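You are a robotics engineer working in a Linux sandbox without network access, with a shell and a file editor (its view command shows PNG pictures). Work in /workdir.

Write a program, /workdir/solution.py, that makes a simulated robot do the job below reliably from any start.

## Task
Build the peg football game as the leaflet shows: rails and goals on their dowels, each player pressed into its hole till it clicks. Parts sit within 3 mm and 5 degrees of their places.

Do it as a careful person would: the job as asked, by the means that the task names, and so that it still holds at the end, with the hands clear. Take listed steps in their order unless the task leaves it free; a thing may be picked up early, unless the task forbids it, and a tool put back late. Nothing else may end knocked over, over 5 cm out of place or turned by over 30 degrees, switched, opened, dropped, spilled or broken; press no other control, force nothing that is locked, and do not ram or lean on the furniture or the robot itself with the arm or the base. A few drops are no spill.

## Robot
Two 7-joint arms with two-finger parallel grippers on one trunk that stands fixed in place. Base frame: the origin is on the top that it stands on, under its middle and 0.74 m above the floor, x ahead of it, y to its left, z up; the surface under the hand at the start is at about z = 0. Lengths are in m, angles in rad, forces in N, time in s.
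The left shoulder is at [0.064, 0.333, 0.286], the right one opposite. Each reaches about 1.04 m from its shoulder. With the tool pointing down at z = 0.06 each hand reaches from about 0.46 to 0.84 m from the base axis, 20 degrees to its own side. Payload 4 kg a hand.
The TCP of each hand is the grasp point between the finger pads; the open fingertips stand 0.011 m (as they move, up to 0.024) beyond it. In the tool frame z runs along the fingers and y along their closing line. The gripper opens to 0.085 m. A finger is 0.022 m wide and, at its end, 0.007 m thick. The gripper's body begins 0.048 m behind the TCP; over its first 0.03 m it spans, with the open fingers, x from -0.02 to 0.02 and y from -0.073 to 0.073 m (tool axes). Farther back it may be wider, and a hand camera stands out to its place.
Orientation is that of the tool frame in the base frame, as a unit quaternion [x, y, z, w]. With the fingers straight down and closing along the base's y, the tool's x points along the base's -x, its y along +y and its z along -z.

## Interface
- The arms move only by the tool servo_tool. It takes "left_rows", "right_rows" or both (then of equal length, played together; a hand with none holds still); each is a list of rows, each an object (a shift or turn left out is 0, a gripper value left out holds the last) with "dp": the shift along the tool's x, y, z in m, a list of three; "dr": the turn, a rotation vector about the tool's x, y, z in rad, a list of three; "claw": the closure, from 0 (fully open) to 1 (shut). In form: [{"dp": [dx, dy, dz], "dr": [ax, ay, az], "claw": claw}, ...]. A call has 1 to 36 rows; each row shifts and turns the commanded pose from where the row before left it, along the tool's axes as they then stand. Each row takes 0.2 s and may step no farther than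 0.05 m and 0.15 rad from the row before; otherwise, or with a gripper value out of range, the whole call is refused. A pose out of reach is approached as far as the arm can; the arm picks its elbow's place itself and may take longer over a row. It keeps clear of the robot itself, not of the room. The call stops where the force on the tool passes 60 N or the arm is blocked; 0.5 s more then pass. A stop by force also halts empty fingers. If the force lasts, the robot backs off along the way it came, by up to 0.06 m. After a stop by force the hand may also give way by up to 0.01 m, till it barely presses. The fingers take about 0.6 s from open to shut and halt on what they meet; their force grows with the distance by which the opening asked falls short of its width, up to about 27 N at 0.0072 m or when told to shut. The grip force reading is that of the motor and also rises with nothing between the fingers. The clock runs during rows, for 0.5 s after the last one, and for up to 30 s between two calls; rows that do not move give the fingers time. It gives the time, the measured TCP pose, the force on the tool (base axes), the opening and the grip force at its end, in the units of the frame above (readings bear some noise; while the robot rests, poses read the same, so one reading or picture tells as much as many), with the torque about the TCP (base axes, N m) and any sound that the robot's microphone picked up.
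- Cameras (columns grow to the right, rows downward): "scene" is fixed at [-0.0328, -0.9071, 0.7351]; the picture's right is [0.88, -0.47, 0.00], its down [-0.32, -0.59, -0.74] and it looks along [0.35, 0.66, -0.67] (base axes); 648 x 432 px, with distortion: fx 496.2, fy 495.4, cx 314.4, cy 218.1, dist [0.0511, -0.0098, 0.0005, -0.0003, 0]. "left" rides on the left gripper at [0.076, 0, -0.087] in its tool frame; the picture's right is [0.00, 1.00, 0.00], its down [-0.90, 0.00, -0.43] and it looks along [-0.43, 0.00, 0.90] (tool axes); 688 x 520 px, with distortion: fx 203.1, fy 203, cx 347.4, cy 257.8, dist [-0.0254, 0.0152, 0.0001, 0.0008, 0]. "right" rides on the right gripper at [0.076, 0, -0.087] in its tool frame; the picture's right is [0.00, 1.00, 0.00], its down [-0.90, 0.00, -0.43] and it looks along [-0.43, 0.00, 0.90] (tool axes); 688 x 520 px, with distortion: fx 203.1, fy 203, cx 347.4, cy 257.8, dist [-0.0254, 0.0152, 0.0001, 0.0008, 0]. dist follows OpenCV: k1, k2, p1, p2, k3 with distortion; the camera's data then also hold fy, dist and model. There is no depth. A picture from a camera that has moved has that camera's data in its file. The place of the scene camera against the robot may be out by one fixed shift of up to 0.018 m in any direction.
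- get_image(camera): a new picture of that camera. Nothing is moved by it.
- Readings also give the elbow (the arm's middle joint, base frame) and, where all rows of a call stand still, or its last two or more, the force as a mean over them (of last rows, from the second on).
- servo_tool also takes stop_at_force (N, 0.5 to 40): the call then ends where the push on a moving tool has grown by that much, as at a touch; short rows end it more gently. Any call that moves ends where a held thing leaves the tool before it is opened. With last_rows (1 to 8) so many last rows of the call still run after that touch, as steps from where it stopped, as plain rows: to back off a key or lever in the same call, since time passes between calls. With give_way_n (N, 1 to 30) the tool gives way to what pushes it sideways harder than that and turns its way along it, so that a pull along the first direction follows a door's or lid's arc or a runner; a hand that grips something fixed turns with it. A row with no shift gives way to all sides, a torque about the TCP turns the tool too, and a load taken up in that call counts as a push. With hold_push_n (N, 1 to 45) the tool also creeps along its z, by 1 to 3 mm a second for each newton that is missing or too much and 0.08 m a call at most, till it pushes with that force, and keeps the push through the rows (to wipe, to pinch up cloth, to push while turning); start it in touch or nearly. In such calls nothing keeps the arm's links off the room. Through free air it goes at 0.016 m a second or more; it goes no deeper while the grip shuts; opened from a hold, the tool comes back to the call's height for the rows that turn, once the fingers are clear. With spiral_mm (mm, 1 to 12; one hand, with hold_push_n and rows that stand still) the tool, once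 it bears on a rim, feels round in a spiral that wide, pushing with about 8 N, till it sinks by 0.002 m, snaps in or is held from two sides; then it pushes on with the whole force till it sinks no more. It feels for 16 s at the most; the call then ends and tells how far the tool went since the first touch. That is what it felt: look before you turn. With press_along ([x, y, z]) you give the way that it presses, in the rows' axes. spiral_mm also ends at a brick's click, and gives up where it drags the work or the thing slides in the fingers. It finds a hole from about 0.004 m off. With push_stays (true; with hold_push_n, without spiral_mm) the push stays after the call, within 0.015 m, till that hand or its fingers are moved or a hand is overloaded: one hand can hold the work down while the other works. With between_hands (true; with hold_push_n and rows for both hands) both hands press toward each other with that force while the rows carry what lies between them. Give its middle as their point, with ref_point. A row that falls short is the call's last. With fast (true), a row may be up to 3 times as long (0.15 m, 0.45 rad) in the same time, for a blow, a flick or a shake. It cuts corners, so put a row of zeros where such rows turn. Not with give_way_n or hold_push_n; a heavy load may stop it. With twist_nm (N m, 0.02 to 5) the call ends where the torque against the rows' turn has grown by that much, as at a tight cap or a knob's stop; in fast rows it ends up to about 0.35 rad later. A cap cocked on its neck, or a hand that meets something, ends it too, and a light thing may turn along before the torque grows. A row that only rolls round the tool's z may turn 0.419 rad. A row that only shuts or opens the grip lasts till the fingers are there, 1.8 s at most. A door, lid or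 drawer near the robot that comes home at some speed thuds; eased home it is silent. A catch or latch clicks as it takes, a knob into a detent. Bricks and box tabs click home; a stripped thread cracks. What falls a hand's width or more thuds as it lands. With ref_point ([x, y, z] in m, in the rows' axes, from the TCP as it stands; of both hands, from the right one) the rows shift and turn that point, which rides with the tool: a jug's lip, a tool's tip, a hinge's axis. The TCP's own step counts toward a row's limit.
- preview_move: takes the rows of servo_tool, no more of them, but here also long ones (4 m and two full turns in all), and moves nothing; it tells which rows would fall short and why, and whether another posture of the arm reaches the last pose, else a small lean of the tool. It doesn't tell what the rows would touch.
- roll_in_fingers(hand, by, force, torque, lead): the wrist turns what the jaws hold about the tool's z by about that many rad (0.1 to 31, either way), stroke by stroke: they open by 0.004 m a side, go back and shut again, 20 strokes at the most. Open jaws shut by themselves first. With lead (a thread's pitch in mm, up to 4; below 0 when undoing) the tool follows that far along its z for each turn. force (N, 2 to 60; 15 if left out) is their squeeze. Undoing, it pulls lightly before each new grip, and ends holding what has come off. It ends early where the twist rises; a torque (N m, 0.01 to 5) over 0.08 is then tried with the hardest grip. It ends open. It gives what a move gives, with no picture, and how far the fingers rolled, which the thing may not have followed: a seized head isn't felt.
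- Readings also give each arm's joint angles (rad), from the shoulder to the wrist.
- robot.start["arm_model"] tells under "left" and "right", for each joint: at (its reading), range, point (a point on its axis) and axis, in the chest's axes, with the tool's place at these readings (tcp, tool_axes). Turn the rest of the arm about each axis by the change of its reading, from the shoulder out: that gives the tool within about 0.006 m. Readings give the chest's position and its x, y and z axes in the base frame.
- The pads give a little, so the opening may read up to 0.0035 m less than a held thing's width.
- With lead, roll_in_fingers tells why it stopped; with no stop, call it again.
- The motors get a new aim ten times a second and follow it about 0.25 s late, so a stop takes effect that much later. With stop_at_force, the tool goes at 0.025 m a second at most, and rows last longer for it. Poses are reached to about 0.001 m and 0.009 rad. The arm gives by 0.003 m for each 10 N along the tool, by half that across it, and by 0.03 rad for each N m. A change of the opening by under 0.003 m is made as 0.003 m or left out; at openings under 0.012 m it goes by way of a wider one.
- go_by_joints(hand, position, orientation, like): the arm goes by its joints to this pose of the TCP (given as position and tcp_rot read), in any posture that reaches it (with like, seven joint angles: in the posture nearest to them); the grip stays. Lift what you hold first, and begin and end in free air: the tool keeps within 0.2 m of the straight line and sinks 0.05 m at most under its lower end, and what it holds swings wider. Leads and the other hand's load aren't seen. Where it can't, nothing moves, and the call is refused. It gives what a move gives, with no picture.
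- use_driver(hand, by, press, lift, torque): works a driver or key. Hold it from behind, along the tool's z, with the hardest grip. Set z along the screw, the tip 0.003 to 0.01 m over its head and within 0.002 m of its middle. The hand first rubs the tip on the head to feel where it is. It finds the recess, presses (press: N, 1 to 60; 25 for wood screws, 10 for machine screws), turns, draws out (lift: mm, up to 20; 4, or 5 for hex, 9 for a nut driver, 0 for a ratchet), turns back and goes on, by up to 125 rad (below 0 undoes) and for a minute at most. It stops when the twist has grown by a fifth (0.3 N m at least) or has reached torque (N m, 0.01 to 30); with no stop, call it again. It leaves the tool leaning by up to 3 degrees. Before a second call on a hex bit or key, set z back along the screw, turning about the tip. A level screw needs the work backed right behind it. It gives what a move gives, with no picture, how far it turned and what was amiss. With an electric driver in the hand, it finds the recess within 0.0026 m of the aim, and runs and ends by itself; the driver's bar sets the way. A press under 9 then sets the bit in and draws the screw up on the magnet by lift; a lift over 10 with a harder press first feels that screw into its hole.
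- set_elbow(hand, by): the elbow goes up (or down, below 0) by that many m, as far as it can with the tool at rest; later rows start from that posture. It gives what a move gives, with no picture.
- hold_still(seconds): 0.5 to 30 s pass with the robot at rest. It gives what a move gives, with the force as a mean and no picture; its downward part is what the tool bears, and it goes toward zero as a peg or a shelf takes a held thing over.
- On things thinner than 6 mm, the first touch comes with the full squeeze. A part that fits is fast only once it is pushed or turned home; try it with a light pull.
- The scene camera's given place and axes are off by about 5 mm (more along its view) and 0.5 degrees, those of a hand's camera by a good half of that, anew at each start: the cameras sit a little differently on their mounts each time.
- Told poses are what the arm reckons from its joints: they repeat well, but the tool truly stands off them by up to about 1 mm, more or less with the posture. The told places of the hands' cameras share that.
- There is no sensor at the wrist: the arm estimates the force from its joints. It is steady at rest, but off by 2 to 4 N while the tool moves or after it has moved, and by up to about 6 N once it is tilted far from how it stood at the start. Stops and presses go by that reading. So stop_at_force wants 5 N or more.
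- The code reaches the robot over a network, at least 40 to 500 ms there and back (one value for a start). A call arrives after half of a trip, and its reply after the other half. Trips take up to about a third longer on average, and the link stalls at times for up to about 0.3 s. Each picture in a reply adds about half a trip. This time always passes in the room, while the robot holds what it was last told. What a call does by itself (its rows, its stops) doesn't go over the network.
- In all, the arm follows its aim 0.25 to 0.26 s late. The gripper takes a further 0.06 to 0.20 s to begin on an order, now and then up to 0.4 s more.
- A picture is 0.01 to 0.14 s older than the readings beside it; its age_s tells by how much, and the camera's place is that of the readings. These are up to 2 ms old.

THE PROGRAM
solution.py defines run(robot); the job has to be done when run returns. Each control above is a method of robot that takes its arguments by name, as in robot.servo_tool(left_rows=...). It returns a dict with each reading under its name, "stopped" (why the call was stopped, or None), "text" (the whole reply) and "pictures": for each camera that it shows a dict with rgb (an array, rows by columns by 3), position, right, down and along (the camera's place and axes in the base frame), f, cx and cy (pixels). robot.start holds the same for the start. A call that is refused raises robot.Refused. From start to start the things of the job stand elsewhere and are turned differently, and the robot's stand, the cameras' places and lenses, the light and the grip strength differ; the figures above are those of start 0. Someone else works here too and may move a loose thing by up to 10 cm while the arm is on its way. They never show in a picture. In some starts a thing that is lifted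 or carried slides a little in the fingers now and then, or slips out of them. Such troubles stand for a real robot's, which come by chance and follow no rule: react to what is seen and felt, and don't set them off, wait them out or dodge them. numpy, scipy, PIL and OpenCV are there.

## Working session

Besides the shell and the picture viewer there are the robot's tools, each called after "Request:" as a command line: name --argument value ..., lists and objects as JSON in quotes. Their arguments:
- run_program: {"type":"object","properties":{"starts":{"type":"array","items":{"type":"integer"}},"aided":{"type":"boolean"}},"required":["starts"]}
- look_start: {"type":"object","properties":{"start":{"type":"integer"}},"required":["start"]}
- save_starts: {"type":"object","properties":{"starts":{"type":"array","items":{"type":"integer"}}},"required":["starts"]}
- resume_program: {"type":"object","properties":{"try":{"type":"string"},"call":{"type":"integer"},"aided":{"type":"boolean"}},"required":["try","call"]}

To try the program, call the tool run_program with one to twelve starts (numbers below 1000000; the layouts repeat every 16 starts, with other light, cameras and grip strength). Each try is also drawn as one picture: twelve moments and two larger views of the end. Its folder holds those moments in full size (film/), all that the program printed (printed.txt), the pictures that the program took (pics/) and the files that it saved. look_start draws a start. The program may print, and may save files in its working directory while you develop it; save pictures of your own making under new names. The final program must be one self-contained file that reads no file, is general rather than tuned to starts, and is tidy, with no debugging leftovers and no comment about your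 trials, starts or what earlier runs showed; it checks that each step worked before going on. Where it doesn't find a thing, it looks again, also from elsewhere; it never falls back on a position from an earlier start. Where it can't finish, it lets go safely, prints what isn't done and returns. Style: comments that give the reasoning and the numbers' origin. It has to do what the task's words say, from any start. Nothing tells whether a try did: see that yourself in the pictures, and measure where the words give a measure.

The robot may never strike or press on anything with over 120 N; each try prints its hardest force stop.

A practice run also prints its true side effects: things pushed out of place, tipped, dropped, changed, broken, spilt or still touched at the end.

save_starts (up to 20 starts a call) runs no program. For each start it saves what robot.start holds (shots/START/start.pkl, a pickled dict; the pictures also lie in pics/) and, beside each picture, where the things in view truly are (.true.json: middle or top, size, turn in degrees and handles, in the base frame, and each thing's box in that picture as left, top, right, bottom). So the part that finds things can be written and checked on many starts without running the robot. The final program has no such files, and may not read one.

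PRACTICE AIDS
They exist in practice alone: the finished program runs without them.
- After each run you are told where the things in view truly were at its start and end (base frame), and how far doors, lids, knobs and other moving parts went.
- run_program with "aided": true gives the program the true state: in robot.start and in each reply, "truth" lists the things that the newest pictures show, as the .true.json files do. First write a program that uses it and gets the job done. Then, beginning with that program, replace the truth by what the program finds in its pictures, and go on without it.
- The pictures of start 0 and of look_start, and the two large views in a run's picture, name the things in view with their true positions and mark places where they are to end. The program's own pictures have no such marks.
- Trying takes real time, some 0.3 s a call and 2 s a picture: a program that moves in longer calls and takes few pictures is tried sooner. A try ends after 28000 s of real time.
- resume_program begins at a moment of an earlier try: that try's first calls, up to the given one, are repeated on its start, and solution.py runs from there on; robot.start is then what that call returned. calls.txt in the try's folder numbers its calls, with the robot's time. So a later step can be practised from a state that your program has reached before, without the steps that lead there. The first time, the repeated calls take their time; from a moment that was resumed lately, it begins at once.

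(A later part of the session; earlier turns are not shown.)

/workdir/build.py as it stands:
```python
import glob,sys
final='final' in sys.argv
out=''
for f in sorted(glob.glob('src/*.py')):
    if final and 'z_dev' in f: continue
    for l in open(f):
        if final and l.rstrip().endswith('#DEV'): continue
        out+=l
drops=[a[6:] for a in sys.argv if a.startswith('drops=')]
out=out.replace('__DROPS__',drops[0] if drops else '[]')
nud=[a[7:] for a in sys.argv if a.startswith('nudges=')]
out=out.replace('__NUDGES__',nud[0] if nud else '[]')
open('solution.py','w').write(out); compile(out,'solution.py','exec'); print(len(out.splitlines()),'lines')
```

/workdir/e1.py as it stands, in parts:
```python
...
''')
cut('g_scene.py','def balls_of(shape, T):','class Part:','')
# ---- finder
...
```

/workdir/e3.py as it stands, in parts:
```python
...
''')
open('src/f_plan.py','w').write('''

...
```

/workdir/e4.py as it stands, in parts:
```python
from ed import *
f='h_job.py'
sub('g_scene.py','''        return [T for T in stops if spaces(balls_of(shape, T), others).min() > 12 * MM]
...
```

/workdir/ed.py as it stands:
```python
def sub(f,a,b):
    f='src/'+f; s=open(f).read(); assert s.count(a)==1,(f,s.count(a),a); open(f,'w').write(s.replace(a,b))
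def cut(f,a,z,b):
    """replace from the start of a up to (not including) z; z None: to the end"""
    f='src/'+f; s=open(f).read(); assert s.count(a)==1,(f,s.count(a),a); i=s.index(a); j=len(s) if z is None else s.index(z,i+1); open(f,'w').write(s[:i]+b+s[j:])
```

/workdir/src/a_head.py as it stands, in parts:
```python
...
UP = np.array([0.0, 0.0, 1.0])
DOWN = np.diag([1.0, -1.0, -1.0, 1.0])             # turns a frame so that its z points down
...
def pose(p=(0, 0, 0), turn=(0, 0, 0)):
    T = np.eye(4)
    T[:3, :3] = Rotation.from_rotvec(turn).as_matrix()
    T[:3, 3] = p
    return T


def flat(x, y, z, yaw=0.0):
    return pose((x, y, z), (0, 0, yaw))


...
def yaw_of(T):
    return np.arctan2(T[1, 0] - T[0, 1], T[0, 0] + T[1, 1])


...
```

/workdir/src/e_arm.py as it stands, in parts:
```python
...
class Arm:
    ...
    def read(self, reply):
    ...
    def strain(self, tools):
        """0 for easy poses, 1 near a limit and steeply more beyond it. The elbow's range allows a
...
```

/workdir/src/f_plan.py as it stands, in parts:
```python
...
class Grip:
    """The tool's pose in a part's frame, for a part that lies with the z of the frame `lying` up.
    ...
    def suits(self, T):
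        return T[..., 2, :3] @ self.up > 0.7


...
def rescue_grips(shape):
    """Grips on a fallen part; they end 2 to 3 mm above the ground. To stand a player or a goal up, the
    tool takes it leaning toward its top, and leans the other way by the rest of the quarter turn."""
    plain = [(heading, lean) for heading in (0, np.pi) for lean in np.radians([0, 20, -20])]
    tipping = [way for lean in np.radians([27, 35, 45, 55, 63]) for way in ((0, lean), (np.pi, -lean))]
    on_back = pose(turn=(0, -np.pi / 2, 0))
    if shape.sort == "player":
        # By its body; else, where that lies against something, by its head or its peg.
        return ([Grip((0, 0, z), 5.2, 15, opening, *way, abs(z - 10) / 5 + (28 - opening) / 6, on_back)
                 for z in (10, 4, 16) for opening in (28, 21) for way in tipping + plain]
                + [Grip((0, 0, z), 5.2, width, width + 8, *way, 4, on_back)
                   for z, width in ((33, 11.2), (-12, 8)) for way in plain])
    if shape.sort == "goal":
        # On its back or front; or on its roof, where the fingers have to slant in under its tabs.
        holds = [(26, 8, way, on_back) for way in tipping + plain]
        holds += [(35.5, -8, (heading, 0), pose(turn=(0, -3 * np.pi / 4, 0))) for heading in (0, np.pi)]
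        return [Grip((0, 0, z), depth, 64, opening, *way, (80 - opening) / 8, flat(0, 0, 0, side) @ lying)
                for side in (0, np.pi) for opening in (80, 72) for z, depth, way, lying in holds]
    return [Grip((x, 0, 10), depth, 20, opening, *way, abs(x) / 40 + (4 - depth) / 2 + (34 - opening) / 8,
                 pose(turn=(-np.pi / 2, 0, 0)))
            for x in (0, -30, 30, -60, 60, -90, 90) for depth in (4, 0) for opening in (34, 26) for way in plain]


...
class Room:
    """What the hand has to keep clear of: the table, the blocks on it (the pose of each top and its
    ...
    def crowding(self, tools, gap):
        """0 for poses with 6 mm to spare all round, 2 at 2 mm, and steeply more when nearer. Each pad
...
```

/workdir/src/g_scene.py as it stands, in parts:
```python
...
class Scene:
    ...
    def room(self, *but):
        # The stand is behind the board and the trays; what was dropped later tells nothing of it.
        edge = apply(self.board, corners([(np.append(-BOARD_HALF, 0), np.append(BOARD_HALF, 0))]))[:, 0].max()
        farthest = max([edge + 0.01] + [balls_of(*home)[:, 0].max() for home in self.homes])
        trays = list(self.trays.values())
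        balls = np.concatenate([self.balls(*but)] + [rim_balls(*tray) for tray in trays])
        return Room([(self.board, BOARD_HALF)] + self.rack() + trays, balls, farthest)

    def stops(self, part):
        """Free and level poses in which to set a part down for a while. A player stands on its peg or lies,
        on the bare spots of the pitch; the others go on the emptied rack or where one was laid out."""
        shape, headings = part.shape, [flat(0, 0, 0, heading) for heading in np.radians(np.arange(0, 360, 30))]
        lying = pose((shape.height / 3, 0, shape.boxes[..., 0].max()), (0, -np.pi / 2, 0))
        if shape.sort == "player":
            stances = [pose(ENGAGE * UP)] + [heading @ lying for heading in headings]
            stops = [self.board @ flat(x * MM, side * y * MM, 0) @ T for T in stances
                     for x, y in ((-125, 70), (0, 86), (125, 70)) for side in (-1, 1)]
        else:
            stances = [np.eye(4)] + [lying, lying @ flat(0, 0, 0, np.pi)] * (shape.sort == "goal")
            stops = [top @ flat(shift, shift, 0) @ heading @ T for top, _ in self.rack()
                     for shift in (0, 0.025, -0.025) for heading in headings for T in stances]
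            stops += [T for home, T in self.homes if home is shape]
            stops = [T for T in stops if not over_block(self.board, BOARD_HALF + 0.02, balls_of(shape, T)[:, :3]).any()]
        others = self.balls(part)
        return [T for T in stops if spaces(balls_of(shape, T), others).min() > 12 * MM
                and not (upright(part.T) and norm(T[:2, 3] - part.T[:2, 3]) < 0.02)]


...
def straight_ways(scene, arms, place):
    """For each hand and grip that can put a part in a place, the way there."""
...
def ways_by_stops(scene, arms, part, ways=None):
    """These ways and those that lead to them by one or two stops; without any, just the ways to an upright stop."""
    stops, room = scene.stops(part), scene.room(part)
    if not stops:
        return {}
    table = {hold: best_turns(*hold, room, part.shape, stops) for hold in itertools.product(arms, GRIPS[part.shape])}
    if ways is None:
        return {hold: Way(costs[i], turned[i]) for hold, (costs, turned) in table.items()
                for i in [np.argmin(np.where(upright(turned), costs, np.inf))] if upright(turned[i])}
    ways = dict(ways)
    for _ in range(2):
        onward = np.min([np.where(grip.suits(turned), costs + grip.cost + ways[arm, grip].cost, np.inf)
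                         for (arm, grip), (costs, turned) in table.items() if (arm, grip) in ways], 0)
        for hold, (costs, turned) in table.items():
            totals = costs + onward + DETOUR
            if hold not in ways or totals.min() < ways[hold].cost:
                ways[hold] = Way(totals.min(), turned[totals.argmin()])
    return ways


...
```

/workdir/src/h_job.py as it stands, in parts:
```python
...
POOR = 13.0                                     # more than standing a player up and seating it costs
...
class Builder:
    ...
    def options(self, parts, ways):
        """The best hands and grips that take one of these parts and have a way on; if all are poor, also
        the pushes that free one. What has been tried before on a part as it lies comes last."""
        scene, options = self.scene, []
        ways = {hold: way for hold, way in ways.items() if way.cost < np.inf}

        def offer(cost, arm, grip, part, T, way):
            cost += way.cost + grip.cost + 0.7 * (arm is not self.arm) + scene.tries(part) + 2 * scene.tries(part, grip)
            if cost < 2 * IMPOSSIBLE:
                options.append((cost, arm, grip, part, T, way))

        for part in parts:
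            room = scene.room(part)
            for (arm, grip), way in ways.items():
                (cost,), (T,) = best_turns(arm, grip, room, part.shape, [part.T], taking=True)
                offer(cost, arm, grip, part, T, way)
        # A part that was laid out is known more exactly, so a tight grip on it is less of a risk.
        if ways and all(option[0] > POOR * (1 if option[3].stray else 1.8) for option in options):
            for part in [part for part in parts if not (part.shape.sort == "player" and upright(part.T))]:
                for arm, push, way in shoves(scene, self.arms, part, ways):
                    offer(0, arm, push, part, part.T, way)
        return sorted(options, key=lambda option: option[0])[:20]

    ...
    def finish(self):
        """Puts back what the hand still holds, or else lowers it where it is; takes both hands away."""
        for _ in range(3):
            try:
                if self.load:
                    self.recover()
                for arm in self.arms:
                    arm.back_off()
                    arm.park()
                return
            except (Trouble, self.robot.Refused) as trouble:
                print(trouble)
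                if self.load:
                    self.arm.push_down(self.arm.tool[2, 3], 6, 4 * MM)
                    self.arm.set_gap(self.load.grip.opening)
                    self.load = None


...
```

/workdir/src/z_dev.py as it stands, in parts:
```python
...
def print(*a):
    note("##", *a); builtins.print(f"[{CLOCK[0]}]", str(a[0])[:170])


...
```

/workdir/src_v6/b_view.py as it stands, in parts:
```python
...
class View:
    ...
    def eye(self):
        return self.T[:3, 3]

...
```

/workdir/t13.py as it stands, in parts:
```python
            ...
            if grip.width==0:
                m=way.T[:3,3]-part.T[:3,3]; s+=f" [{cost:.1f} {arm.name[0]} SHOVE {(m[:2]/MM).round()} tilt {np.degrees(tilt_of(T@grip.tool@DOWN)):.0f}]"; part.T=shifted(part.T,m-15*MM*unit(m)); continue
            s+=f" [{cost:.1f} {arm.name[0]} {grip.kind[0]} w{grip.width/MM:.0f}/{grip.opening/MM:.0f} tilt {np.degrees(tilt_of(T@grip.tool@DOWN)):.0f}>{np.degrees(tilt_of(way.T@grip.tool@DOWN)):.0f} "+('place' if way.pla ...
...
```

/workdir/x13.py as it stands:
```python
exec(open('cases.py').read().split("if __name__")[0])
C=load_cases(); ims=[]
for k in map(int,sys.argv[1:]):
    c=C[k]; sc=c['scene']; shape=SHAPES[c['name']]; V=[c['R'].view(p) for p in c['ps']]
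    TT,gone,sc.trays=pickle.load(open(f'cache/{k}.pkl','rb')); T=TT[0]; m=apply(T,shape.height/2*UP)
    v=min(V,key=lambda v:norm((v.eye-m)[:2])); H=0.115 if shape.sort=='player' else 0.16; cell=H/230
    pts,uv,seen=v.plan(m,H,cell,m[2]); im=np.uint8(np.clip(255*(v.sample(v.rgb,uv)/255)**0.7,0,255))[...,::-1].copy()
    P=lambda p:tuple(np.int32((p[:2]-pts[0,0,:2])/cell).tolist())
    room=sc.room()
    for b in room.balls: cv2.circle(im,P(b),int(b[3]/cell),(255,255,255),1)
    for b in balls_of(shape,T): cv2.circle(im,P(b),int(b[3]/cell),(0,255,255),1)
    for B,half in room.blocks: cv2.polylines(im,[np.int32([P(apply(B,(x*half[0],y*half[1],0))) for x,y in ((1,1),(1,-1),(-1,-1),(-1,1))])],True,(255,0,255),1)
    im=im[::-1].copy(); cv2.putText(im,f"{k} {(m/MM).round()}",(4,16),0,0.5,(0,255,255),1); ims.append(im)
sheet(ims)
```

```bash
cd /workdir && python3 - <<'E'
from ed import *
sub('h_job.py','''        # A part that was laid out is known more exactly, so a tight grip on it is less of a risk.
        if ways and all(option[0] > POOR * (1 if option[3].stray else 1.8) for option in options):''','''        if ways and all(option[0] > POOR for option in options):''')
E
head -12 cases.py | cut -c1-200; sed -i "s/SHOVE {/{'DRAG' if grip.on_top else 'SHOVE'} {/; s/m-15\*MM\*unit(m))/m-15*MM*unit(m)*(not grip.on_top))/" t13.py
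(timeout 560 python3 t13.py player > v/t13p.txt 2>&1 &); timeout 250 python3 t13.py goal > v/t13g.txt 2>&1; timeout 300 python3 t13.py rail > v/t13r.txt 2>&1; wc -l v/t13?.txt; cat v/t13?.txt | grep -E "DRAG|SHOVE|NO PLAN|not found|35.5|Error|\[[2-9][0-9]\." | cut -c1-250
```

```text
exec(open('rp.py').read())
import ast
def load_cases(pattern='016'):
    out=[]
    for d in sorted(glob.glob(f'keep/{pattern}*'),key=lambda d:int(d.split('start')[1])):
        R=Run(d[5:])
        for l in open(d+'/notes.txt'):
            if 'CASE' in l:
                name,ps,spot,u,board,filled,loose=ast.literal_eval(l.split('CASE ',1)[1].replace('np.float64',''))
                # truth: the thing of that name nearest to the hand when it was let go
                i=R.P[ps[0]-1][0] if ps else None
                cand=[t for p in ps for t in R.truth(p,name)]
  16 v/t13g.txt
  25 v/t13p.txt
  40 v/t13r.txt
  81 total
32 goal [337. -16.  20.] tilt 179 gone 0: NO PLAN (other place) 2s
78 goal [476.  79.  14.] tilt 98 gone 0: [24.1 r (0, 0, 26) w64/80 tilt 43>55 up] [0.9 l (0, 0, 30) w64/80 tilt 0>0 place] 7s
0 red player [ 359. -494.   12.] tilt 90 gone 0: NO PLAN (other place) 5s
2 blue player [ 276. -392.    8.] tilt 90 gone 0: [51.1 r DRAG [178.  25.] tilt 30] [28.3 r (0, 0, 33) w11/19 tilt 0>0 lying] [7.8 r (0, 0, 10) w15/28 tilt 45>45 up] [0.0 r (0, 0, 13) w15/30 tilt 0>0 place] 17s
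14 red player [ 307. -381.    8.] tilt 90 gone 0: [14.3 r SHOVE [105.   1.] tilt 15] [9.5 l (0, 0, 10) w15/28 tilt 35>55 up] [0.0 l (0, 0, 13) w15/30 tilt 0>0 place] 11s
15 blue player [ 342. -252.   30.] tilt 90 gone 0: [13.1 r SHOVE [ 9. 44.] tilt 0] [7.4 r (0, 0, 10) w15/28 tilt 45>45 up] [0.1 r (0, 0, 13) w15/30 tilt 8>8 place] 13s
16 blue player [ 312. -386.    9.] tilt 90 gone 0: [20.0 r SHOVE [120.   1.] tilt 15] [15.1 l (0, 0, 10) w15/21 tilt 20>20 lying] [8.1 r (0, 0, 10) w15/28 tilt 45>45 up] [0.1 r (0, 0, 13) w15/30 tilt 8>8 place] 15s
29 red player [ 306. -384.    8.] tilt 90 gone 0: [20.7 r SHOVE [165.  10.] tilt 15] [12.3 l (0, 0, 10) w15/28 tilt 35>55 up] [0.0 l (0, 0, 13) w15/30 tilt 0>0 place] 9s
30 blue player [ 294. -382.    8.] tilt 90 gone 0: [20.0 r SHOVE [165.  10.] tilt 15] [13.3 l (0, 0, 4) w15/28 tilt 35>55 up] [0.0 l (0, 0, 13) w15/30 tilt 0>0 place] 11s
47 blue player [ 296. -456.   23.] tilt 90 gone 0: [8.4 r (0, 0, 10) w15/28 tilt 35>55 up] [0.1 r (0, 0, 13) w15/30 tilt 8>8 place] 5s
53 red player [ 295. -294.   30.] tilt 90 gone 0: [12.0 r SHOVE [-2. 30.] tilt 30] [7.5 r (0, 0, 10) w15/28 tilt 45>45 up] [0.0 r (0, 0, 13) w15/30 tilt 0>0 place] 11s
60 red player [ 280. -483.   22.] tilt 90 gone 0: [16.9 r SHOVE [ -7. -44.] tilt 0] [11.3 r (0, 0, 10) w15/28 tilt 0>0 lying] [7.9 l (0, 0, 10) w15/28 tilt 45>45 up] [0.0 l (0, 0, 13) w15/30 tilt 0>0 place] 13s
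4 end rail [311. -21.  11.] tilt 0 gone 0: [6.3 r DRAG [-74. -10.] tilt 0] [1.1 r (-62, 0, 13) w14/28 tilt 8>8 place] 13s
10 end rail [328. -17.  11.] tilt 0 gone 0: [13.9 r SHOVE [-135.    8.] tilt 0] [1.2 r (-62, 0, 13) w14/28 tilt 8>8 place] 22s
27 not found
65 not found
86 end rail [310. -13.   8.] tilt 86 gone 0: [17.4 r SHOVE [-90.   3.] tilt 0] [8.1 r (-90, 0, 10) w20/34 tilt 4>45 hand (62, 0, 13) place] 12s
```

```bash
cd /workdir && cat > x17.py <<'E'
import sys
sys.argv=['x','goal','32']
exec(open('t13.py').read())
straight=straight_ways(sc,b.arms,place); ways=ways_by_stops(sc,b.arms,part,straight)
print(len(sc.stops(part)))
for (arm,grip),w in ways.items():
    if grip.kind[0][2]==35.5:
        tool=part.T@grip.tool; room=sc.room(part); free=Room([],np.ones((1,4)),2); free.blocks=[(flat(5,5,0),np.ones(2)*0.01)]
        print(arm.name,grip.opening,round(w.cost,1),grip.suits(part.T),arm.strain(tool).round(1),room.crowding(tool[None],grip.opening).round(1),free.crowding(tool[None],grip.opening).round(1),np.degrees(yaw_of(tool@DOWN)).round(),tool[:3,2].round(2))
E
python3 x17.py; python3 x13.py 32 2 0
```

```text
32 goal [337. -16.  20.] tilt 179 gone 0: NO PLAN (other place) 1s
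109
right 0.08 14.7 True 0.0 [990.] [0.] 92.0 [ 0.02 -0.71 -0.7 ]
right 0.08 13.1 True 0.1 [178.8] [0.] -88.0 [ 0.02 -0.71 -0.7 ]
right 0.07200000000000001 14.7 True 0.0 [990.] [0.] 92.0 [ 0.02 -0.71 -0.7 ]
right 0.07200000000000001 13.1 True 0.1 [289.8] [0.] -88.0 [ 0.02 -0.71 -0.7 ]
right 0.08 14.6 True 2.9 [21966.3] [0.] -88.0 [-0.02  0.7  -0.71]
right 0.08 13.0 True 6.4 [16400.1] [0.] 92.0 [-0.02  0.7  -0.71]
right 0.07200000000000001 14.6 True 2.9 [24762.1] [0.] -88.0 [-0.02  0.7  -0.71]
right 0.07200000000000001 13.0 True 6.4 [24762.1] [0.] 92.0 [-0.02  0.7  -0.71]
left 0.08 14.0 True 6.7 [990.] [0.] 92.0 [ 0.02 -0.71 -0.7 ]
left 0.08 14.2 True 9.5 [178.8] [0.] -88.0 [ 0.02 -0.71 -0.7 ]
left 0.07200000000000001 14.0 True 6.7 [990.] [0.] 92.0 [ 0.02 -0.71 -0.7 ]
left 0.07200000000000001 14.2 True 9.5 [289.8] [0.] -88.0 [ 0.02 -0.71 -0.7 ]
left 0.08 14.2 True 0.0 [21966.3] [0.] -88.0 [-0.02  0.7  -0.71]
left 0.08 14.3 True 0.1 [16400.1] [0.] 92.0 [-0.02  0.7  -0.71]
left 0.07200000000000001 14.2 True 0.0 [24762.1] [0.] -88.0 [-0.02  0.7  -0.71]
left 0.07200000000000001 14.3 True 0.1 [24762.1] [0.] 92.0 [-0.02  0.7  -0.71]
```

View /workdir/v/a.png

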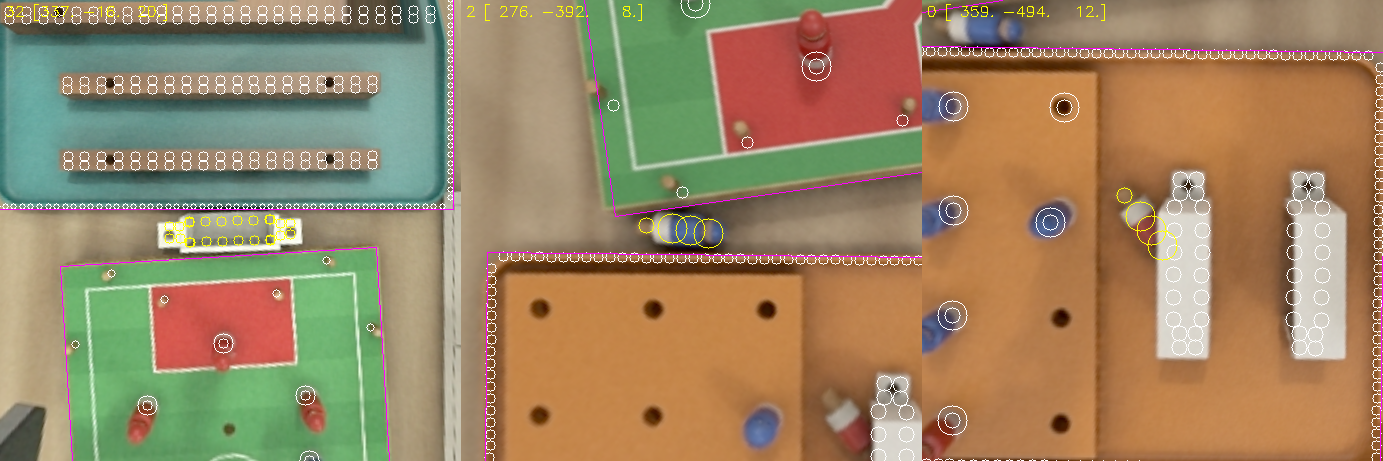

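```bash
cd /workdir && python3 - <<'E'
from ed import *
cut('f_plan.py','        # On its back or front; or on its roof','    return [Grip((x, 0, 10), depth, 20','''        # One that stands on its roof is lifted by a side wall; to lay it down, the fingers slant in under its tabs.
        on_roof, slanting = pose(turn=(0, np.pi, 0)), pose(turn=(0, -3 * np.pi / 4, 0))
        holds = [(26, 8, way, on_back) for way in tipping + plain] + [(35.5, -8, (h, 0), slanting) for h in (0, np.pi)]
        return ([Grip((0, 0, z), depth, 64, opening, *way, (80 - opening) / 8, flat(0, 0, 0, side) @ lying)
                 for side in (0, np.pi) for opening in (80, 72) for z, depth, way, lying in holds]
                + [Grip((0, y, 0), 12, 22, 36, heading + np.pi / 2, lean, 0, on_roof)
                   for y in (-30, 30) for heading, lean in plain])
''')
sub('g_scene.py','''            stances = [np.eye(4)] + [lying, lying @ flat(0, 0, 0, np.pi)] * (shape.sort == "goal")
''','''            stances = [np.eye(4)]
            if shape.sort == "goal":
                stances += [lying, lying @ flat(0, 0, 0, np.pi), pose(shape.height * UP) @ DOWN]
''')
sub('g_scene.py','by one or two stops;','by up to three stops;')
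sub('g_scene.py','''    for _ in range(2):
        onward''','''    for _ in range(3):
        onward''')
E
python3 t13.py goal | cut -c1-260; python3 build.py 'nudges=[12,14,16]' 'drops=[list(range(12))]'
```

```text
3 goal [ 437. -511.   24.] tilt 0 gone 0: [0.5 r (0, 0, 30) w64/80 tilt 10>10 place] 1s
9 goal [ 405. -474.   24.] tilt 0 gone 0: [0.4 r (0, 0, 30) w64/80 tilt 15>15 place] 1s
17 goal [ 347. -196.   45.] tilt 36 gone 0: [0.8 r (0, 0, 30) w64/80 tilt 26>10 place] 1s
18 goal [ 346. -412.   25.] tilt 95 gone 0: [11.8 r (0, 0, 26) w64/80 tilt 8>0 lying] [8.3 l (0, 0, 26) w64/80 tilt 45>45 up] [1.0 r (0, 0, 30) w64/80 tilt 0>0 place] 3s
25 goal [ 407. -462.   24.] tilt 0 gone 0: [0.6 r (0, 0, 30) w64/80 tilt 10>10 place] 1s
32 goal [337. -16.  20.] tilt 179 gone 0: [19.8 r (0, -30, 0) w22/36 tilt 1>0 lying] [16.1 r (0, 0, 35.5) w64/80 tilt 45>45 lying] [8.2 l (0, 0, 26) w64/80 tilt 45>45 up] [0.9 r (0, 0, 30) w64/80 tilt 8>8 place] 7s
33 goal [ 435. -509.   25.] tilt 0 gone 0: [0.4 r (0, 0, 30) w64/80 tilt 10>10 place] 1s
40 goal [ 351. -402.   20.] tilt 70 gone 0: [12.1 r (0, 0, 26) w64/80 tilt 20>0 lying] [8.5 l (0, 0, 26) w64/80 tilt 45>45 up] [1.3 r (0, 0, 30) w64/80 tilt 22>22 place] 3s
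48 goal [321. -66.  43.] tilt 1 gone 0: [0.4 r (0, 0, 30) w64/80 tilt 1>0 place] 1s
49 goal [ 432. -507.   24.] tilt 1 gone 0: [1.1 r (0, 0, 30) w64/80 tilt 8>8 place] 1s
56 goal [ 365. -443.   29.] tilt 6 gone 0: [2.3 r (0, 0, 30) w64/80 tilt 24>22 place] 1s
62 goal [ 385. -449.   28.] tilt 6 gone 0: [0.6 r (0, 0, 30) w64/80 tilt 22>22 place] 1s
70 goal [ 436. -211.   25.] tilt 0 gone 0: [1.1 r (0, 0, 30) w64/80 tilt 8>8 place] 2s
78 goal [476.  79.  14.] tilt 98 gone 0: [24.1 r (0, 0, 26) w64/80 tilt 43>55 up] [0.9 l (0, 0, 30) w64/80 tilt 0>0 place] 6s
79 goal [ 435. -211.   25.] tilt 0 gone 0: [1.7 r (0, 0, 30) w64/80 tilt 8>8 place] 1s
85 goal [ 400. -469.   25.] tilt 0 gone 0: [1.0 r (0, 0, 30) w64/80 tilt 22>22 place] 1s
2321 lines
```

Request:
run_program --starts '[76,77,78,79,81,83,85,90,91]'

```text
start 76: the program ran to its end; ended at 1296 s after 830 calls; force stops 0; side effects: none; picture: runs/023_start76/film.png
truly, at the start (base frame, m): football board middle [0.333, -0.191, 0.016], turned -85.0 degrees; long side rail middle [0.33, 0.182, 0.014], turned 0.0 degrees; short end rail middle [0.33, 0.085, 0.014], turned 0.0 degrees; goal middle [0.377, -0.51, 0.024], turned 0.0 degrees; long side rail middle [0.33, 0.134, 0.014], turned 0.0 degrees; short end rail middle [0.33, 0.033, 0.014], turned 0.0 degrees; goal middle [0.437, -0.51, 0.024], turned 0.0 degrees; red player middle [0.315, -0.588, 0.026], turned -90.0 degrees; red player middle [0.26, -0.588, 0.026], turned -90.0 degrees; red player middle [0.205, -0.536, 0.026], turned -90.0 degrees; red player middle [0.315, -0.536, 0.026], turned -90.0 degrees; red player middle [0.205, -0.432, 0.026], turned -90.0 degrees; red player middle [0.205, -0.484, 0.026], turned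 -90.0 degrees; blue player middle [0.26, -0.432, 0.026], turned -90.0 degrees; blue player middle [0.26, -0.536, 0.026], turned -90.0 degrees; blue player middle [0.315, -0.484, 0.026], turned -90.0 degrees
truly, at the end (base frame, m): football board middle [0.332, -0.191, 0.016], turned -85.0 degrees; long side rail middle [0.23, -0.199, 0.031], turned -85.0 degrees; short end rail middle [0.319, -0.033, 0.031], turned 5.0 degrees; goal middle [0.344, -0.328, 0.041], turned -85.0 degrees; long side rail middle [0.435, -0.182, 0.031], turned -85.0 degrees; short end rail middle [0.345, -0.348, 0.031], turned 4.0 degrees; goal middle [0.321, -0.053, 0.041], turned 95.0 degrees; red player middle [0.323, -0.086, 0.033], turned 4.0 degrees; red player middle [0.328, -0.146, 0.034], turned -10.0 degrees; red player middle [0.272, -0.131, 0.034], turned 18.0 degrees; red player middle [0.381, -0.122, 0.033], turned -10.0 degrees; red player middle [0.392, -0.251, 0.033], turned 5.0 degrees; red player middle [0.279, -0.215, 0.033], turned -10.0 degrees; blue player middle [0.385, -0.166, 0.033], turned -9.0 degrees; blue player middle [0.283, -0.26, 0.033], turned -65.0 degrees; blue player middle [0.336, -0.236, 0.033], turned -106.0 degrees
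[289] the blue player at (45, 0) mm on the board: PRACTICE DROP
[317] the blue player at (45, 0) mm on the board: the blue player had to be pushed to where it can be gripped
[335] the blue player at (45, 0) mm on the board: the blue player had to be pushed to where it can be gripped
[511] PRACTICE NUDGE
[515] the goal at (-137.5, 0) mm on the board: the goal next to it is not where it was
[531] the goal at (-137.5, 0) mm on the board: the goal faces the other way
[602] PRACTICE NUDGE
[606] the end rail at (-158, 0) mm on the board: the end rail is not where it was
[625] the end rail at (-158, 0) mm on the board: the end rail had to be pushed to where it can be gripped
[720] PRACTICE NUDGE
[724] the side rail at (0, -103) mm on the board: the side rail is not where it was
[830] The game is built.

start 77: the program ran to its end; ended at 1123 s after 812 calls; force stops 0; side effects: none; picture: runs/023_start77/film.png
truly, at the start (base frame, m): football board middle [0.288, -0.194, 0.016], turned -92.0 degrees; long side rail middle [0.33, 0.182, 0.014], turned 0.0 degrees; short end rail middle [0.33, 0.085, 0.014], turned 0.0 degrees; goal middle [0.377, -0.502, 0.024], turned 1.0 degrees; long side rail middle [0.33, 0.134, 0.014], turned 0.0 degrees; short end rail middle [0.33, 0.033, 0.014], turned 0.0 degrees; goal middle [0.437, -0.5, 0.024], turned 1.0 degrees; red player middle [0.317, -0.581, 0.026], turned -89.0 degrees; red player middle [0.262, -0.583, 0.026], turned -89.0 degrees; red player middle [0.206, -0.532, 0.026], turned -89.0 degrees; red player middle [0.316, -0.529, 0.026], turned -89.0 degrees; red player middle [0.203, -0.428, 0.026], turned -89.0 degrees; red player middle [0.204, -0.48, 0.026], turned -89.0 degrees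; blue player middle [0.258, -0.427, 0.026], turned -89.0 degrees; blue player middle [0.261, -0.531, 0.026], turned -89.0 degrees; blue player middle [0.314, -0.477, 0.026], turned -89.0 degrees
truly, at the end (base frame, m): football board middle [0.287, -0.194, 0.016], turned -92.0 degrees; long side rail middle [0.391, -0.196, 0.031], turned -92.0 degrees; short end rail middle [0.292, -0.035, 0.031], turned -2.0 degrees; goal middle [0.284, -0.332, 0.041], turned -92.0 degrees; long side rail middle [0.185, -0.19, 0.031], turned -92.0 degrees; short end rail middle [0.282, -0.351, 0.031], turned -2.0 degrees; goal middle [0.291, -0.056, 0.041], turned 88.0 degrees; red player middle [0.291, -0.089, 0.034], turned 23.0 degrees; red player middle [0.344, -0.13, 0.033], turned -15.0 degrees; red player middle [0.234, -0.127, 0.033], turned 14.0 degrees; red player middle [0.289, -0.149, 0.033], turned 1.0 degrees; red player middle [0.341, -0.26, 0.033], turned -45.0 degrees; red player middle [0.232, -0.212, 0.033], turned -151.0 degrees; blue player middle [0.233, -0.172, 0.033], turned -14.0 degrees; blue player middle [0.286, -0.239, 0.033], turned 158.0 degrees; blue player middle [0.231, -0.257, 0.034], turned -15.0 degrees
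[142] the red player at (20, -55) mm on the board: the right hand was stopped: stopped in row 12 (right hand): the held thing left the tool; the commanded pose is now the measu
[301] the blue player at (45, 0) mm on the board: PRACTICE DROP
[322] the blue player at (45, 0) mm on the board: the blue player had to be pushed to where it can be gripped
[467] PRACTICE NUDGE
[471] the goal at (-137.5, 0) mm on the board: the goal next to it is not where it was
[487] the goal at (-137.5, 0) mm on the board: the goal faces the other way
[564] PRACTICE NUDGE
[600] the end rail at (158, 0) mm on the board: the end rail is not where it was
[625] the end rail at (158, 0) mm on the board: the right hand was stopped: stopped in row 1 (right hand): the held thing left the tool; the commanded pose is now the measured 
[708] PRACTICE NUDGE
[761] the side rail at (0, 103) mm on the board: the side rail is not where it was
[812] The game is built.

start 78: the program ran to its end; ended at 1430 s after 934 calls; force stops 0; side effects: none; picture: runs/023_start78/film.png
truly, at the start (base frame, m): football board middle [0.313, -0.191, 0.016], turned -89.0 degrees; long side rail middle [0.326, 0.179, 0.014], turned 0.0 degrees; short end rail middle [0.326, 0.082, 0.014], turned 0.0 degrees; goal middle [0.377, -0.51, 0.024], turned 0.0 degrees; long side rail middle [0.326, 0.131, 0.014], turned 0.0 degrees; short end rail middle [0.325, 0.03, 0.014], turned 0.0 degrees; goal middle [0.437, -0.51, 0.024], turned 0.0 degrees; red player middle [0.315, -0.588, 0.026], turned -90.0 degrees; red player middle [0.26, -0.588, 0.026], turned -90.0 degrees; red player middle [0.205, -0.536, 0.026], turned -90.0 degrees; red player middle [0.315, -0.536, 0.026], turned -90.0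 degrees; red player middle [0.205, -0.432, 0.026], turned -90.0 degrees; red player middle [0.205, -0.484, 0.026], turned -90.0 degrees; blue player middle [0.26, -0.432, 0.026], turned -90.0 degrees; blue player middle [0.26, -0.536, 0.026], turned -90.0 degrees; blue player middle [0.315, -0.484, 0.026], turned -90.0 degrees
truly, at the end (base frame, m): football board middle [0.312, -0.19, 0.016], turned -89.0 degrees; long side rail middle [0.415, -0.188, 0.031], turned -89.0 degrees; short end rail middle [0.309, -0.032, 0.031], turned 1.0 degrees; goal middle [0.315, -0.328, 0.041], turned -89.0 degrees; long side rail middle [0.21, -0.192, 0.031], turned -89.0 degrees; short end rail middle [0.315, -0.348, 0.031], turned 1.0 degrees; goal middle [0.309, -0.052, 0.041], turned 91.0 degrees; red player middle [0.31, -0.085, 0.033], turned 0.0 degrees; red player middle [0.312, -0.145, 0.033], turned -14.0 degrees; red player middle [0.256, -0.126, 0.033], turned 15.0 degrees; red player middle [0.366, -0.124, 0.033], turned -14.0 degrees; red player middle [0.368, -0.255, 0.034], turned -52.0 degrees; red player middle [0.258, -0.211, 0.033], turned -14.0 degrees; blue player middle [0.26, -0.432, 0.026], turned -90.0 degrees; blue player middle [0.259, -0.256, 0.032], turned -45.0 degrees; blue player middle [0.368, -0.209, 0.034], turned 13.0 degrees
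[212] the blue player at (105, 0) mm on the board: the right hand was stopped: stopped in row 4 (right hand): the held thing left the tool; the commanded pose is now the measur
[325] the blue player at (45, 0) mm on the board: PRACTICE DROP
[343] the blue player at (45, 0) mm on the board: the blue player had to be pushed to where it can be gripped
[356] the blue player at (45, 0) mm on the board: the blue player has too little room for this grip
[365] the blue player at (45, 0) mm on the board: the blue player had to be pushed to where it can be gripped
[384] the blue player at (45, 0) mm on the board: the blue player had to be pushed to where it can be gripped
[397] the blue player at (45, 0) mm on the board: the blue player has too little room for this grip
[407] the blue player at (45, 0) mm on the board: the blue player had to be pushed to where it can be gripped
[420] the blue player at (45, 0) mm on the board: the blue player has too little room for this grip
[429] the blue player at (45, 0) mm on the board: the blue player had to be pushed to where it can be gripped
[445] the blue player at (45, 0) mm on the board: the blue player has too little room for this grip
[578] PRACTICE NUDGE
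[582] the goal at (-137.5, 0) mm on the board: the goal next to it is not where it was
[598] the goal at (-137.5, 0) mm on the board: the goal faces the other way
[668] PRACTICE NUDGE
[672] the end rail at (-158, 0) mm on the board: the end rail is not where it was
[696] the end rail at (-158, 0) mm on the board: the right hand was stopped: stopped in row 15 (right hand): the held thing left the tool; the commanded pose is now the measure
[808] PRACTICE NUDGE
[860] the side rail at (0, 103) mm on the board: the side rail is not where it was
[934] Not done: the blue player at (45, 0) mm on the board

start 79: the program ran to its end; ended at 1329 s after 869 calls; force stops 0; side effects: none; picture: runs/023_start79/film.png
truly, at the start (base frame, m): football board middle [0.288, -0.208, 0.016], turned -83.0 degrees; long side rail middle [0.318, 0.18, 0.014], turned 0.0 degrees; short end rail middle [0.318, 0.084, 0.014], turned 0.0 degrees; goal middle [0.377, -0.51, 0.024], turned 0.0 degrees; long side rail middle [0.318, 0.132, 0.014], turned 0.0 degrees; short end rail middle [0.318, 0.031, 0.014], turned 0.0 degrees; goal middle [0.437, -0.51, 0.024], turned 0.0 degrees; red player middle [0.315, -0.588, 0.026], turned -90.0 degrees; red player middle [0.26, -0.588, 0.026], turned -90.0 degrees; red player middle [0.205, -0.536, 0.026], turned -90.0 degrees; red player middle [0.315, -0.536, 0.026], turned -90.0 degrees; red player middle [0.205, -0.432, 0.026], turned -90.0 degrees; red player middle [0.205, -0.484, 0.026], turned -90.0 degrees; blue player middle [0.26, -0.432, 0.026], turned -90.0 degrees; blue player middle [0.26, -0.536, 0.026], turned -90.0 degrees; blue player middle [0.315, -0.484, 0.026], turned -90.0 degrees
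truly, at the end (base frame, m): football board middle [0.286, -0.206, 0.016], turned -83.0 degrees; long side rail middle [0.388, -0.194, 0.031], turned -83.0 degrees; short end rail middle [0.265, -0.05, 0.031], turned 8.0 degrees; goal middle [0.303, -0.344, 0.041], turned -83.0 degrees; long side rail middle [0.184, -0.22, 0.031], turned -83.0 degrees; short end rail middle [0.305, -0.363, 0.031], turned -173.0 degrees; goal middle [0.268, -0.07, 0.041], turned 97.0 degrees; red player middle [0.272, -0.102, 0.033], turned 6.0 degrees; red player middle [0.28, -0.162, 0.034], turned -7.0 degrees; red player middle [0.223, -0.149, 0.033], turned 21.0 degrees; red player middle [0.332, -0.135, 0.033], turned -7.0 degrees; red player middle [0.234, -0.233, 0.034], turned -23.0 degrees; red player middle [0.348, -0.264, 0.033], turned -38.0 degrees; blue player middle [0.229, -0.193, 0.034], turned -6.0 degrees; blue player middle [0.299, -0.311, 0.033], turned -38.0 degrees; blue player middle [0.239, -0.278, 0.033], turned -53.0 degrees
[173] the red player at (20, -55) mm on the board: the red player next to it is not where it was
[294] the blue player at (45, 0) mm on the board: PRACTICE DROP
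[330] the blue player at (45, 0) mm on the board: the blue player had to be pushed to where it can be gripped
[509] PRACTICE NUDGE
[513] the goal at (-137.5, 0) mm on the board: the goal next to it is not where it was
[529] the goal at (-137.5, 0) mm on the board: the goal faces the other way
[601] PRACTICE NUDGE
[605] the end rail at (-158, 0) mm on the board: the end rail is not where it was
[624] the end rail at (-158, 0) mm on the board: the end rail had to be pushed to where it can be gripped
[734] PRACTICE NUDGE
[738] the side rail at (0, -103) mm on the board: the side rail is not where it was
[757] the side rail at (0, -103) mm on the board: the side rail had to be pushed to where it can be gripped
[869] The game is built.

start 81: the program ran to its end; ended at 1315 s after 818 calls; force stops 0; side effects: none; picture: runs/023_start81/film.png
truly, at the start (base frame, m): football board middle [0.316, -0.202, 0.016], turned -97.0 degrees; long side rail middle [0.33, 0.182, 0.014], turned 0.0 degrees; short end rail middle [0.33, 0.085, 0.014], turned 0.0 degrees; goal middle [0.377, -0.51, 0.024], turned 0.0 degrees; long side rail middle [0.33, 0.134, 0.014], turned 0.0 degrees; short end rail middle [0.33, 0.033, 0.014], turned 0.0 degrees; goal middle [0.437, -0.51, 0.024], turned 0.0 degrees; red player middle [0.315, -0.588, 0.026], turned -90.0 degrees; red player middle [0.26, -0.588, 0.026], turned -90.0 degrees; red player middle [0.205, -0.536, 0.026], turned -90.0 degrees; red player middle [0.315, -0.536, 0.026], turned -90.0 degrees; red player middle [0.205, -0.432, 0.026], turned -90.0 degrees; red player middle [0.205, -0.484, 0.026], turned -90.0 degrees; blue player middle [0.26, -0.432, 0.026], turned -90.0 degrees;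 blue player middle [0.26, -0.536, 0.026], turned -90.0 degrees; blue player middle [0.315, -0.484, 0.026], turned -90.0 degrees
truly, at the end (base frame, m): football board middle [0.315, -0.202, 0.016], turned -96.0 degrees; long side rail middle [0.417, -0.212, 0.031], turned -96.0 degrees; short end rail middle [0.331, -0.044, 0.031], turned -6.0 degrees; goal middle [0.329, -0.064, 0.041], turned 84.0 degrees; long side rail middle [0.212, -0.191, 0.031], turned -96.0 degrees; short end rail middle [0.298, -0.359, 0.031], turned -6.0 degrees; goal middle [0.3, -0.339, 0.041], turned -96.0 degrees; red player middle [0.326, -0.097, 0.033], turned -7.0 degrees; red player middle [0.319, -0.157, 0.033], turned -6.0 degrees; red player middle [0.267, -0.131, 0.034], turned 8.0 degrees; red player middle [0.376, -0.143, 0.033], turned -21.0 degrees; red player middle [0.362, -0.272, 0.033], turned -51.0 degrees; red player middle [0.258, -0.216, 0.033], turned -21.0 degrees; blue player middle [0.262, -0.176, 0.033], turned -21.0 degrees; blue player middle [0.253, -0.26, 0.033], turned -51.0 degrees; blue player middle [0.31, -0.246, 0.033], turned -36.0 degrees
[275] the blue player at (20, 55) mm on the board: PRACTICE DROP
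[385] PRACTICE NUDGE
[389] the goal at (-137.5, 0) mm on the board: the goal is not where it was
[404] the goal at (-137.5, 0) mm on the board: the goal faces the other way
[412] the goal at (-137.5, 0) mm on the board: the goal moved
[429] the goal at (-137.5, 0) mm on the board: the goal moved
[446] the goal at (-137.5, 0) mm on the board: the goal moved
[463] the goal at (-137.5, 0) mm on the board: the goal moved
[481] the goal at (-137.5, 0) mm on the board: the goal had to be pushed to where it can be gripped
[496] the goal at (-137.5, 0) mm on the board: the goal faces the other way
[580] PRACTICE NUDGE
[584] the end rail at (-158, 0) mm on the board: the end rail is not where it was
[603] the end rail at (-158, 0) mm on the board: the end rail had to be pushed to where it can be gripped
[700] PRACTICE NUDGE
[704] the side rail at (0, -103) mm on the board: the side rail is not where it was
[818] The game is built.

start 83: the program ran to its end; ended at 1033 s after 721 calls; force stops 0; side effects: none; picture: runs/023_start83/film.png
truly, at the start (base frame, m): football board middle [0.283, -0.214, 0.016], turned -87.0 degrees; long side rail middle [0.31, 0.174, 0.014], turned 3.0 degrees; short end rail middle [0.295, 0.058, 0.014], turned 2.0 degrees; goal middle [0.377, -0.51, 0.024], turned 0.0 degrees; long side rail middle [0.312, 0.126, 0.014], turned 3.0 degrees; short end rail middle [0.317, 0.025, 0.014], turned 3.0 degrees; goal middle [0.437, -0.51, 0.024], turned 0.0 degrees; red player middle [0.315, -0.588, 0.026], turned -90.0 degrees; red player middle [0.26, -0.588, 0.026], turned -90.0 degrees; red player middle [0.205, -0.536, 0.026], turned -90.0 degrees; red player middle [0.315, -0.536, 0.026], turned -90.0 degrees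; red player middle [0.205, -0.432, 0.026], turned -90.0 degrees; red player middle [0.205, -0.484, 0.026], turned -90.0 degrees; blue player middle [0.26, -0.432, 0.026], turned -90.0 degrees; blue player middle [0.26, -0.536, 0.026], turned -90.0 degrees; blue player middle [0.315, -0.484, 0.026], turned -90.0 degrees
truly, at the end (base frame, m): football board middle [0.283, -0.214, 0.016], turned -87.0 degrees; long side rail middle [0.18, -0.22, 0.031], turned 93.0 degrees; short end rail middle [0.275, -0.056, 0.031], turned 3.0 degrees; goal middle [0.29, -0.352, 0.041], turned -87.0 degrees; long side rail middle [0.385, -0.209, 0.031], turned 93.0 degrees; short end rail middle [0.291, -0.372, 0.031], turned 3.0 degrees; goal middle [0.275, -0.077, 0.041], turned 93.0 degrees; red player middle [0.277, -0.109, 0.033], turned 4.0 degrees; red player middle [0.28, -0.169, 0.033], turned -12.0 degrees; red player middle [0.224, -0.152, 0.033], turned 17.0 degrees; red player middle [0.334, -0.146, 0.033], turned -11.0 degrees; red player middle [0.341, -0.276, 0.033], turned -42.0 degrees; red player middle [0.229, -0.237, 0.033], turned -12.0 degrees; blue player middle [0.336, -0.191, 0.032], turned -12.0 degrees; blue player middle [0.231, -0.282, 0.033], turned -42.0 degrees; blue player middle [0.285, -0.259, 0.033], turned -150.0 degrees
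[244] the blue player at (45, 0) mm on the board: PRACTICE DROP
[407] PRACTICE NUDGE
[413] the goal at (-137.5, 0) mm on the board: the goal next to it is not where it was
[427] the goal at (-137.5, 0) mm on the board: the goal faces the other way
[500] PRACTICE NUDGE
[504] the end rail at (-158, 0) mm on the board: the end rail is not where it was
[596] PRACTICE NUDGE
[600] the side rail at (0, -103) mm on the board: the side rail is not where it was
[619] the side rail at (0, -103) mm on the board: the side rail had to be pushed to where it can be gripped
[721] The game is built.

start 85: the program ran to its end; ended at 1212 s after 758 calls; force stops 0; side effects: none; picture: runs/023_start85/film.png
truly, at the start (base frame, m): football board middle [0.295, -0.162, 0.016], turned -176.0 degrees; long side rail middle [0.325, 0.179, 0.014], turned -2.0 degrees; short end rail middle [0.322, 0.083, 0.014], turned -2.0 degrees; goal middle [0.377, -0.497, 0.024], turned -1.0 degrees; long side rail middle [0.323, 0.131, 0.014], turned -2.0 degrees; short end rail middle [0.32, 0.03, 0.014], turned -2.0 degrees; goal middle [0.437, -0.497, 0.024], turned -1.0 degrees; red player middle [0.314, -0.574, 0.026], turned -91.0 degrees; red player middle [0.259, -0.574, 0.026], turned -91.0 degrees; red player middle [0.205, -0.521, 0.026], turned -91.0 degrees; red player middle [0.315, -0.522, 0.026], turned -91.0 degrees; red player middle [0.206, -0.417, 0.026], turned -91.0 degrees; red player middle [0.205, -0.469, 0.026], turned -91.0 degrees; blue player middle [0.261, -0.418, 0.026], turned -91.0 degrees; blue player middle [0.26, -0.522, 0.026], turned -91.0 degrees; blue player middle [0.315, -0.47, 0.026], turned -91.0 degrees
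truly, at the end (base frame, m): football board middle [0.294, -0.161, 0.016], turned -176.0 degrees; long side rail middle [0.301, -0.265, 0.031], turned 4.0 degrees; short end rail middle [0.452, -0.152, 0.031], turned 94.0 degrees; goal middle [0.157, -0.17, 0.041], turned -176.0 degrees; long side rail middle [0.288, -0.058, 0.031], turned 3.0 degrees; short end rail middle [0.137, -0.171, 0.031], turned -86.0 degrees; goal middle [0.432, -0.153, 0.041], turned 4.0 degrees; red player middle [0.399, -0.155, 0.033], turned -11.0 degrees; red player middle [0.363, -0.212, 0.033], turned -26.0 degrees; red player middle [0.356, -0.102, 0.033], turned 2.0 degrees; red player middle [0.339, -0.159, 0.033], turned -26.0 degrees; red player middle [0.233, -0.22, 0.033], turned -26.0 degrees; red player middle [0.271, -0.108, 0.033], turned 2.0 degrees; blue player middle [0.311, -0.105, 0.033], turned -11.0 degrees; blue player middle [0.249, -0.164, 0.033], turned 7.0 degrees; blue player middle [0.226, -0.111, 0.033], turned -10.0 degrees
[266] the blue player at (45, 0) mm on the board: PRACTICE DROP
[284] the blue player at (45, 0) mm on the board: the blue player had to be pushed to where it can be gripped
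[303] the blue player at (45, 0) mm on the board: the blue player is not between the fingers
[461] PRACTICE NUDGE
[465] the goal at (-137.5, 0) mm on the board: the goal next to it is not where it was
[555] PRACTICE NUDGE
[559] the end rail at (-158, 0) mm on the board: the end rail is not where it was
[656] PRACTICE NUDGE
[695] the side rail at (0, 103) mm on the board: the side rail is not where it was
[710] the side rail at (0, 103) mm on the board: the side rail is not where it was
[758] The game is built.

start 90: the program ran to its end; ended at 1217 s after 723 calls; force stops 1, the hardest at 60 N; side effects: none; picture: runs/023_start90/film.png
truly, at the start (base frame, m): football board middle [0.256, 0.038, 0.016], turned -2.0 degrees; long side rail middle [0.304, 0.47, 0.014], turned -4.0 degrees; short end rail middle [0.297, 0.374, 0.014], turned -4.0 degrees; goal middle [0.377, -0.21, 0.024], turned 0.0 degrees; long side rail middle [0.301, 0.422, 0.014], turned -4.0 degrees; short end rail middle [0.294, 0.321, 0.014], turned -4.0 degrees; goal middle [0.437, -0.21, 0.024], turned 0.0 degrees; red player middle [0.315, -0.288, 0.026], turned -90.0 degrees; red player middle [0.26, -0.288, 0.026], turned -90.0 degrees; red player middle [0.205, -0.236, 0.026], turned -90.0 degrees; red player middle [0.315, -0.236, 0.026], turned -90.0 degrees; red player middle [0.205, -0.132, 0.026], turned -90.0 degrees; red player middle [0.205, -0.184, 0.026], turned -90.0 degrees; blue player middle [0.26, -0.132, 0.026], turned -90.0 degrees; blue player middle [0.26, -0.236, 0.026], turned -90.0 degrees; blue player middle [0.315, -0.184, 0.026], turned -90.0 degrees
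truly, at the end (base frame, m): football board middle [0.257, 0.037, 0.016], turned -2.0 degrees; long side rail middle [0.261, 0.14, 0.031], turned -2.0 degrees; short end rail middle [0.099, 0.042, 0.031], turned -92.0 degrees; goal middle [0.395, 0.032, 0.041], turned -2.0 degrees; long side rail middle [0.253, -0.066, 0.031], turned -2.0 degrees; short end rail middle [0.415, 0.031, 0.031], turned -93.0 degrees; goal middle [0.119, 0.042, 0.041], turned 178.0 degrees; red player middle [0.194, 0.094, 0.033], turned -31.0 degrees; red player middle [0.275, -0.019, 0.033], turned -47.0 degrees; red player middle [0.324, 0.09, 0.034], turned -66.0 degrees; red player middle [0.212, 0.039, 0.033], turned -76.0 degrees; red player middle [0.19, -0.016, 0.033], turned -62.0 degrees; blue player middle [0.302, 0.035, 0.033], turned -87.0 degrees; blue player middle [0.239, 0.093, 0.033], turned -78.0 degrees; blue player middle [0.362, 0.033, 0.032], turned -65.0 degrees; blue player middle [0.279, 0.091, 0.033], turned -79.0 degrees
[282] the blue player at (45, 0) mm on the board: PRACTICE DROP
[431] PRACTICE NUDGE
[435] the goal at (-137.5, 0) mm on the board: the goal next to it is not where it was
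[450] the goal at (-137.5, 0) mm on the board: the goal faces the other way
[516] PRACTICE NUDGE
[520] the end rail at (-158, 0) mm on the board: the end rail next to it is not where it was
[539] the end rail at (-158, 0) mm on the board: the end rail had to be pushed to where it can be gripped
[633] PRACTICE NUDGE
[637] the side rail at (0, -103) mm on the board: the side rail next to it is not where it was
[723] The game is built.

start 91: the program ran to its end; ended at 1194 s after 750 calls; force stops 0; side effects: none; picture: runs/023_start91/film.png
truly, at the start (base frame, m): football board middle [0.261, 0.076, 0.016], turned -179.0 degrees; long side rail middle [0.296, 0.488, 0.014], turned 0.0 degrees; short end rail middle [0.296, 0.392, 0.014], turned 0.0 degrees; goal middle [0.377, -0.21, 0.024], turned 0.0 degrees; long side rail middle [0.296, 0.44, 0.014], turned 0.0 degrees; short end rail middle [0.296, 0.339, 0.014], turned 0.0 degrees; goal middle [0.437, -0.21, 0.024], turned 0.0 degrees; red player middle [0.315, -0.288, 0.026], turned -90.0 degrees; red player middle [0.26, -0.288, 0.026], turned -90.0 degrees; red player middle [0.205, -0.236, 0.026], turned -90.0 degrees; red player middle [0.315, -0.236, 0.026], turned -90.0 degrees; red player middle [0.205, -0.132, 0.026], turned -90.0 degrees; red player middle [0.205, -0.184, 0.026], turned -90.0 degrees; blue player middle [0.26, -0.132, 0.026], turned -90.0 degrees; blue player middle [0.26, -0.236, 0.026], turned -90.0 degrees; blue player middle [0.315, -0.184, 0.026], turned -90.0 degrees
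truly, at the end (base frame, m): football board middle [0.261, 0.076, 0.016], turned -179.0 degrees; long side rail middle [0.264, -0.027, 0.031], turned 1.0 degrees; short end rail middle [0.419, 0.08, 0.031], turned 92.0 degrees; goal middle [0.399, 0.08, 0.041], turned 1.0 degrees; long side rail middle [0.259, 0.179, 0.031], turned 2.0 degrees; short end rail middle [0.103, 0.072, 0.031], turned -89.0 degrees; goal middle [0.123, 0.073, 0.041], turned -179.0 degrees; red player middle [0.327, 0.023, 0.034], turned -58.0 degrees; red player middle [0.239, 0.131, 0.033], turned -27.0 degrees; red player middle [0.197, 0.02, 0.033], turned -44.0 degrees; red player middle [0.366, 0.079, 0.033], turned -59.0 degrees; red player middle [0.306, 0.077, 0.033], turned -88.0 degrees; red player middle [0.324, 0.133, 0.032], turned -74.0 degrees; blue player middle [0.216, 0.075, 0.033], turned -50.0 degrees; blue player middle [0.282, 0.022, 0.034], turned -74.0 degrees; blue player middle [0.156, 0.074, 0.033], turned -44.0 degrees
[305] the blue player at (45, 0) mm on the board: PRACTICE DROP
[439] PRACTICE NUDGE
[469] the goal at (137.5, 0) mm on the board: the goal is not where it was
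[484] the goal at (137.5, 0) mm on the board: the goal faces the other way
[527] PRACTICE NUDGE
[531] the end rail at (-158, 0) mm on the board: the end rail is not where it was
[550] the end rail at (-158, 0) mm on the board: the end rail had to be pushed to where it can be gripped
[641] PRACTICE NUDGE
[645] the side rail at (0, -103) mm on the board: the side rail is not where it was
[661] the side rail at (0, -103) mm on the board: the side rail cannot be reached: the fingers met something
[750] The game is built.
```

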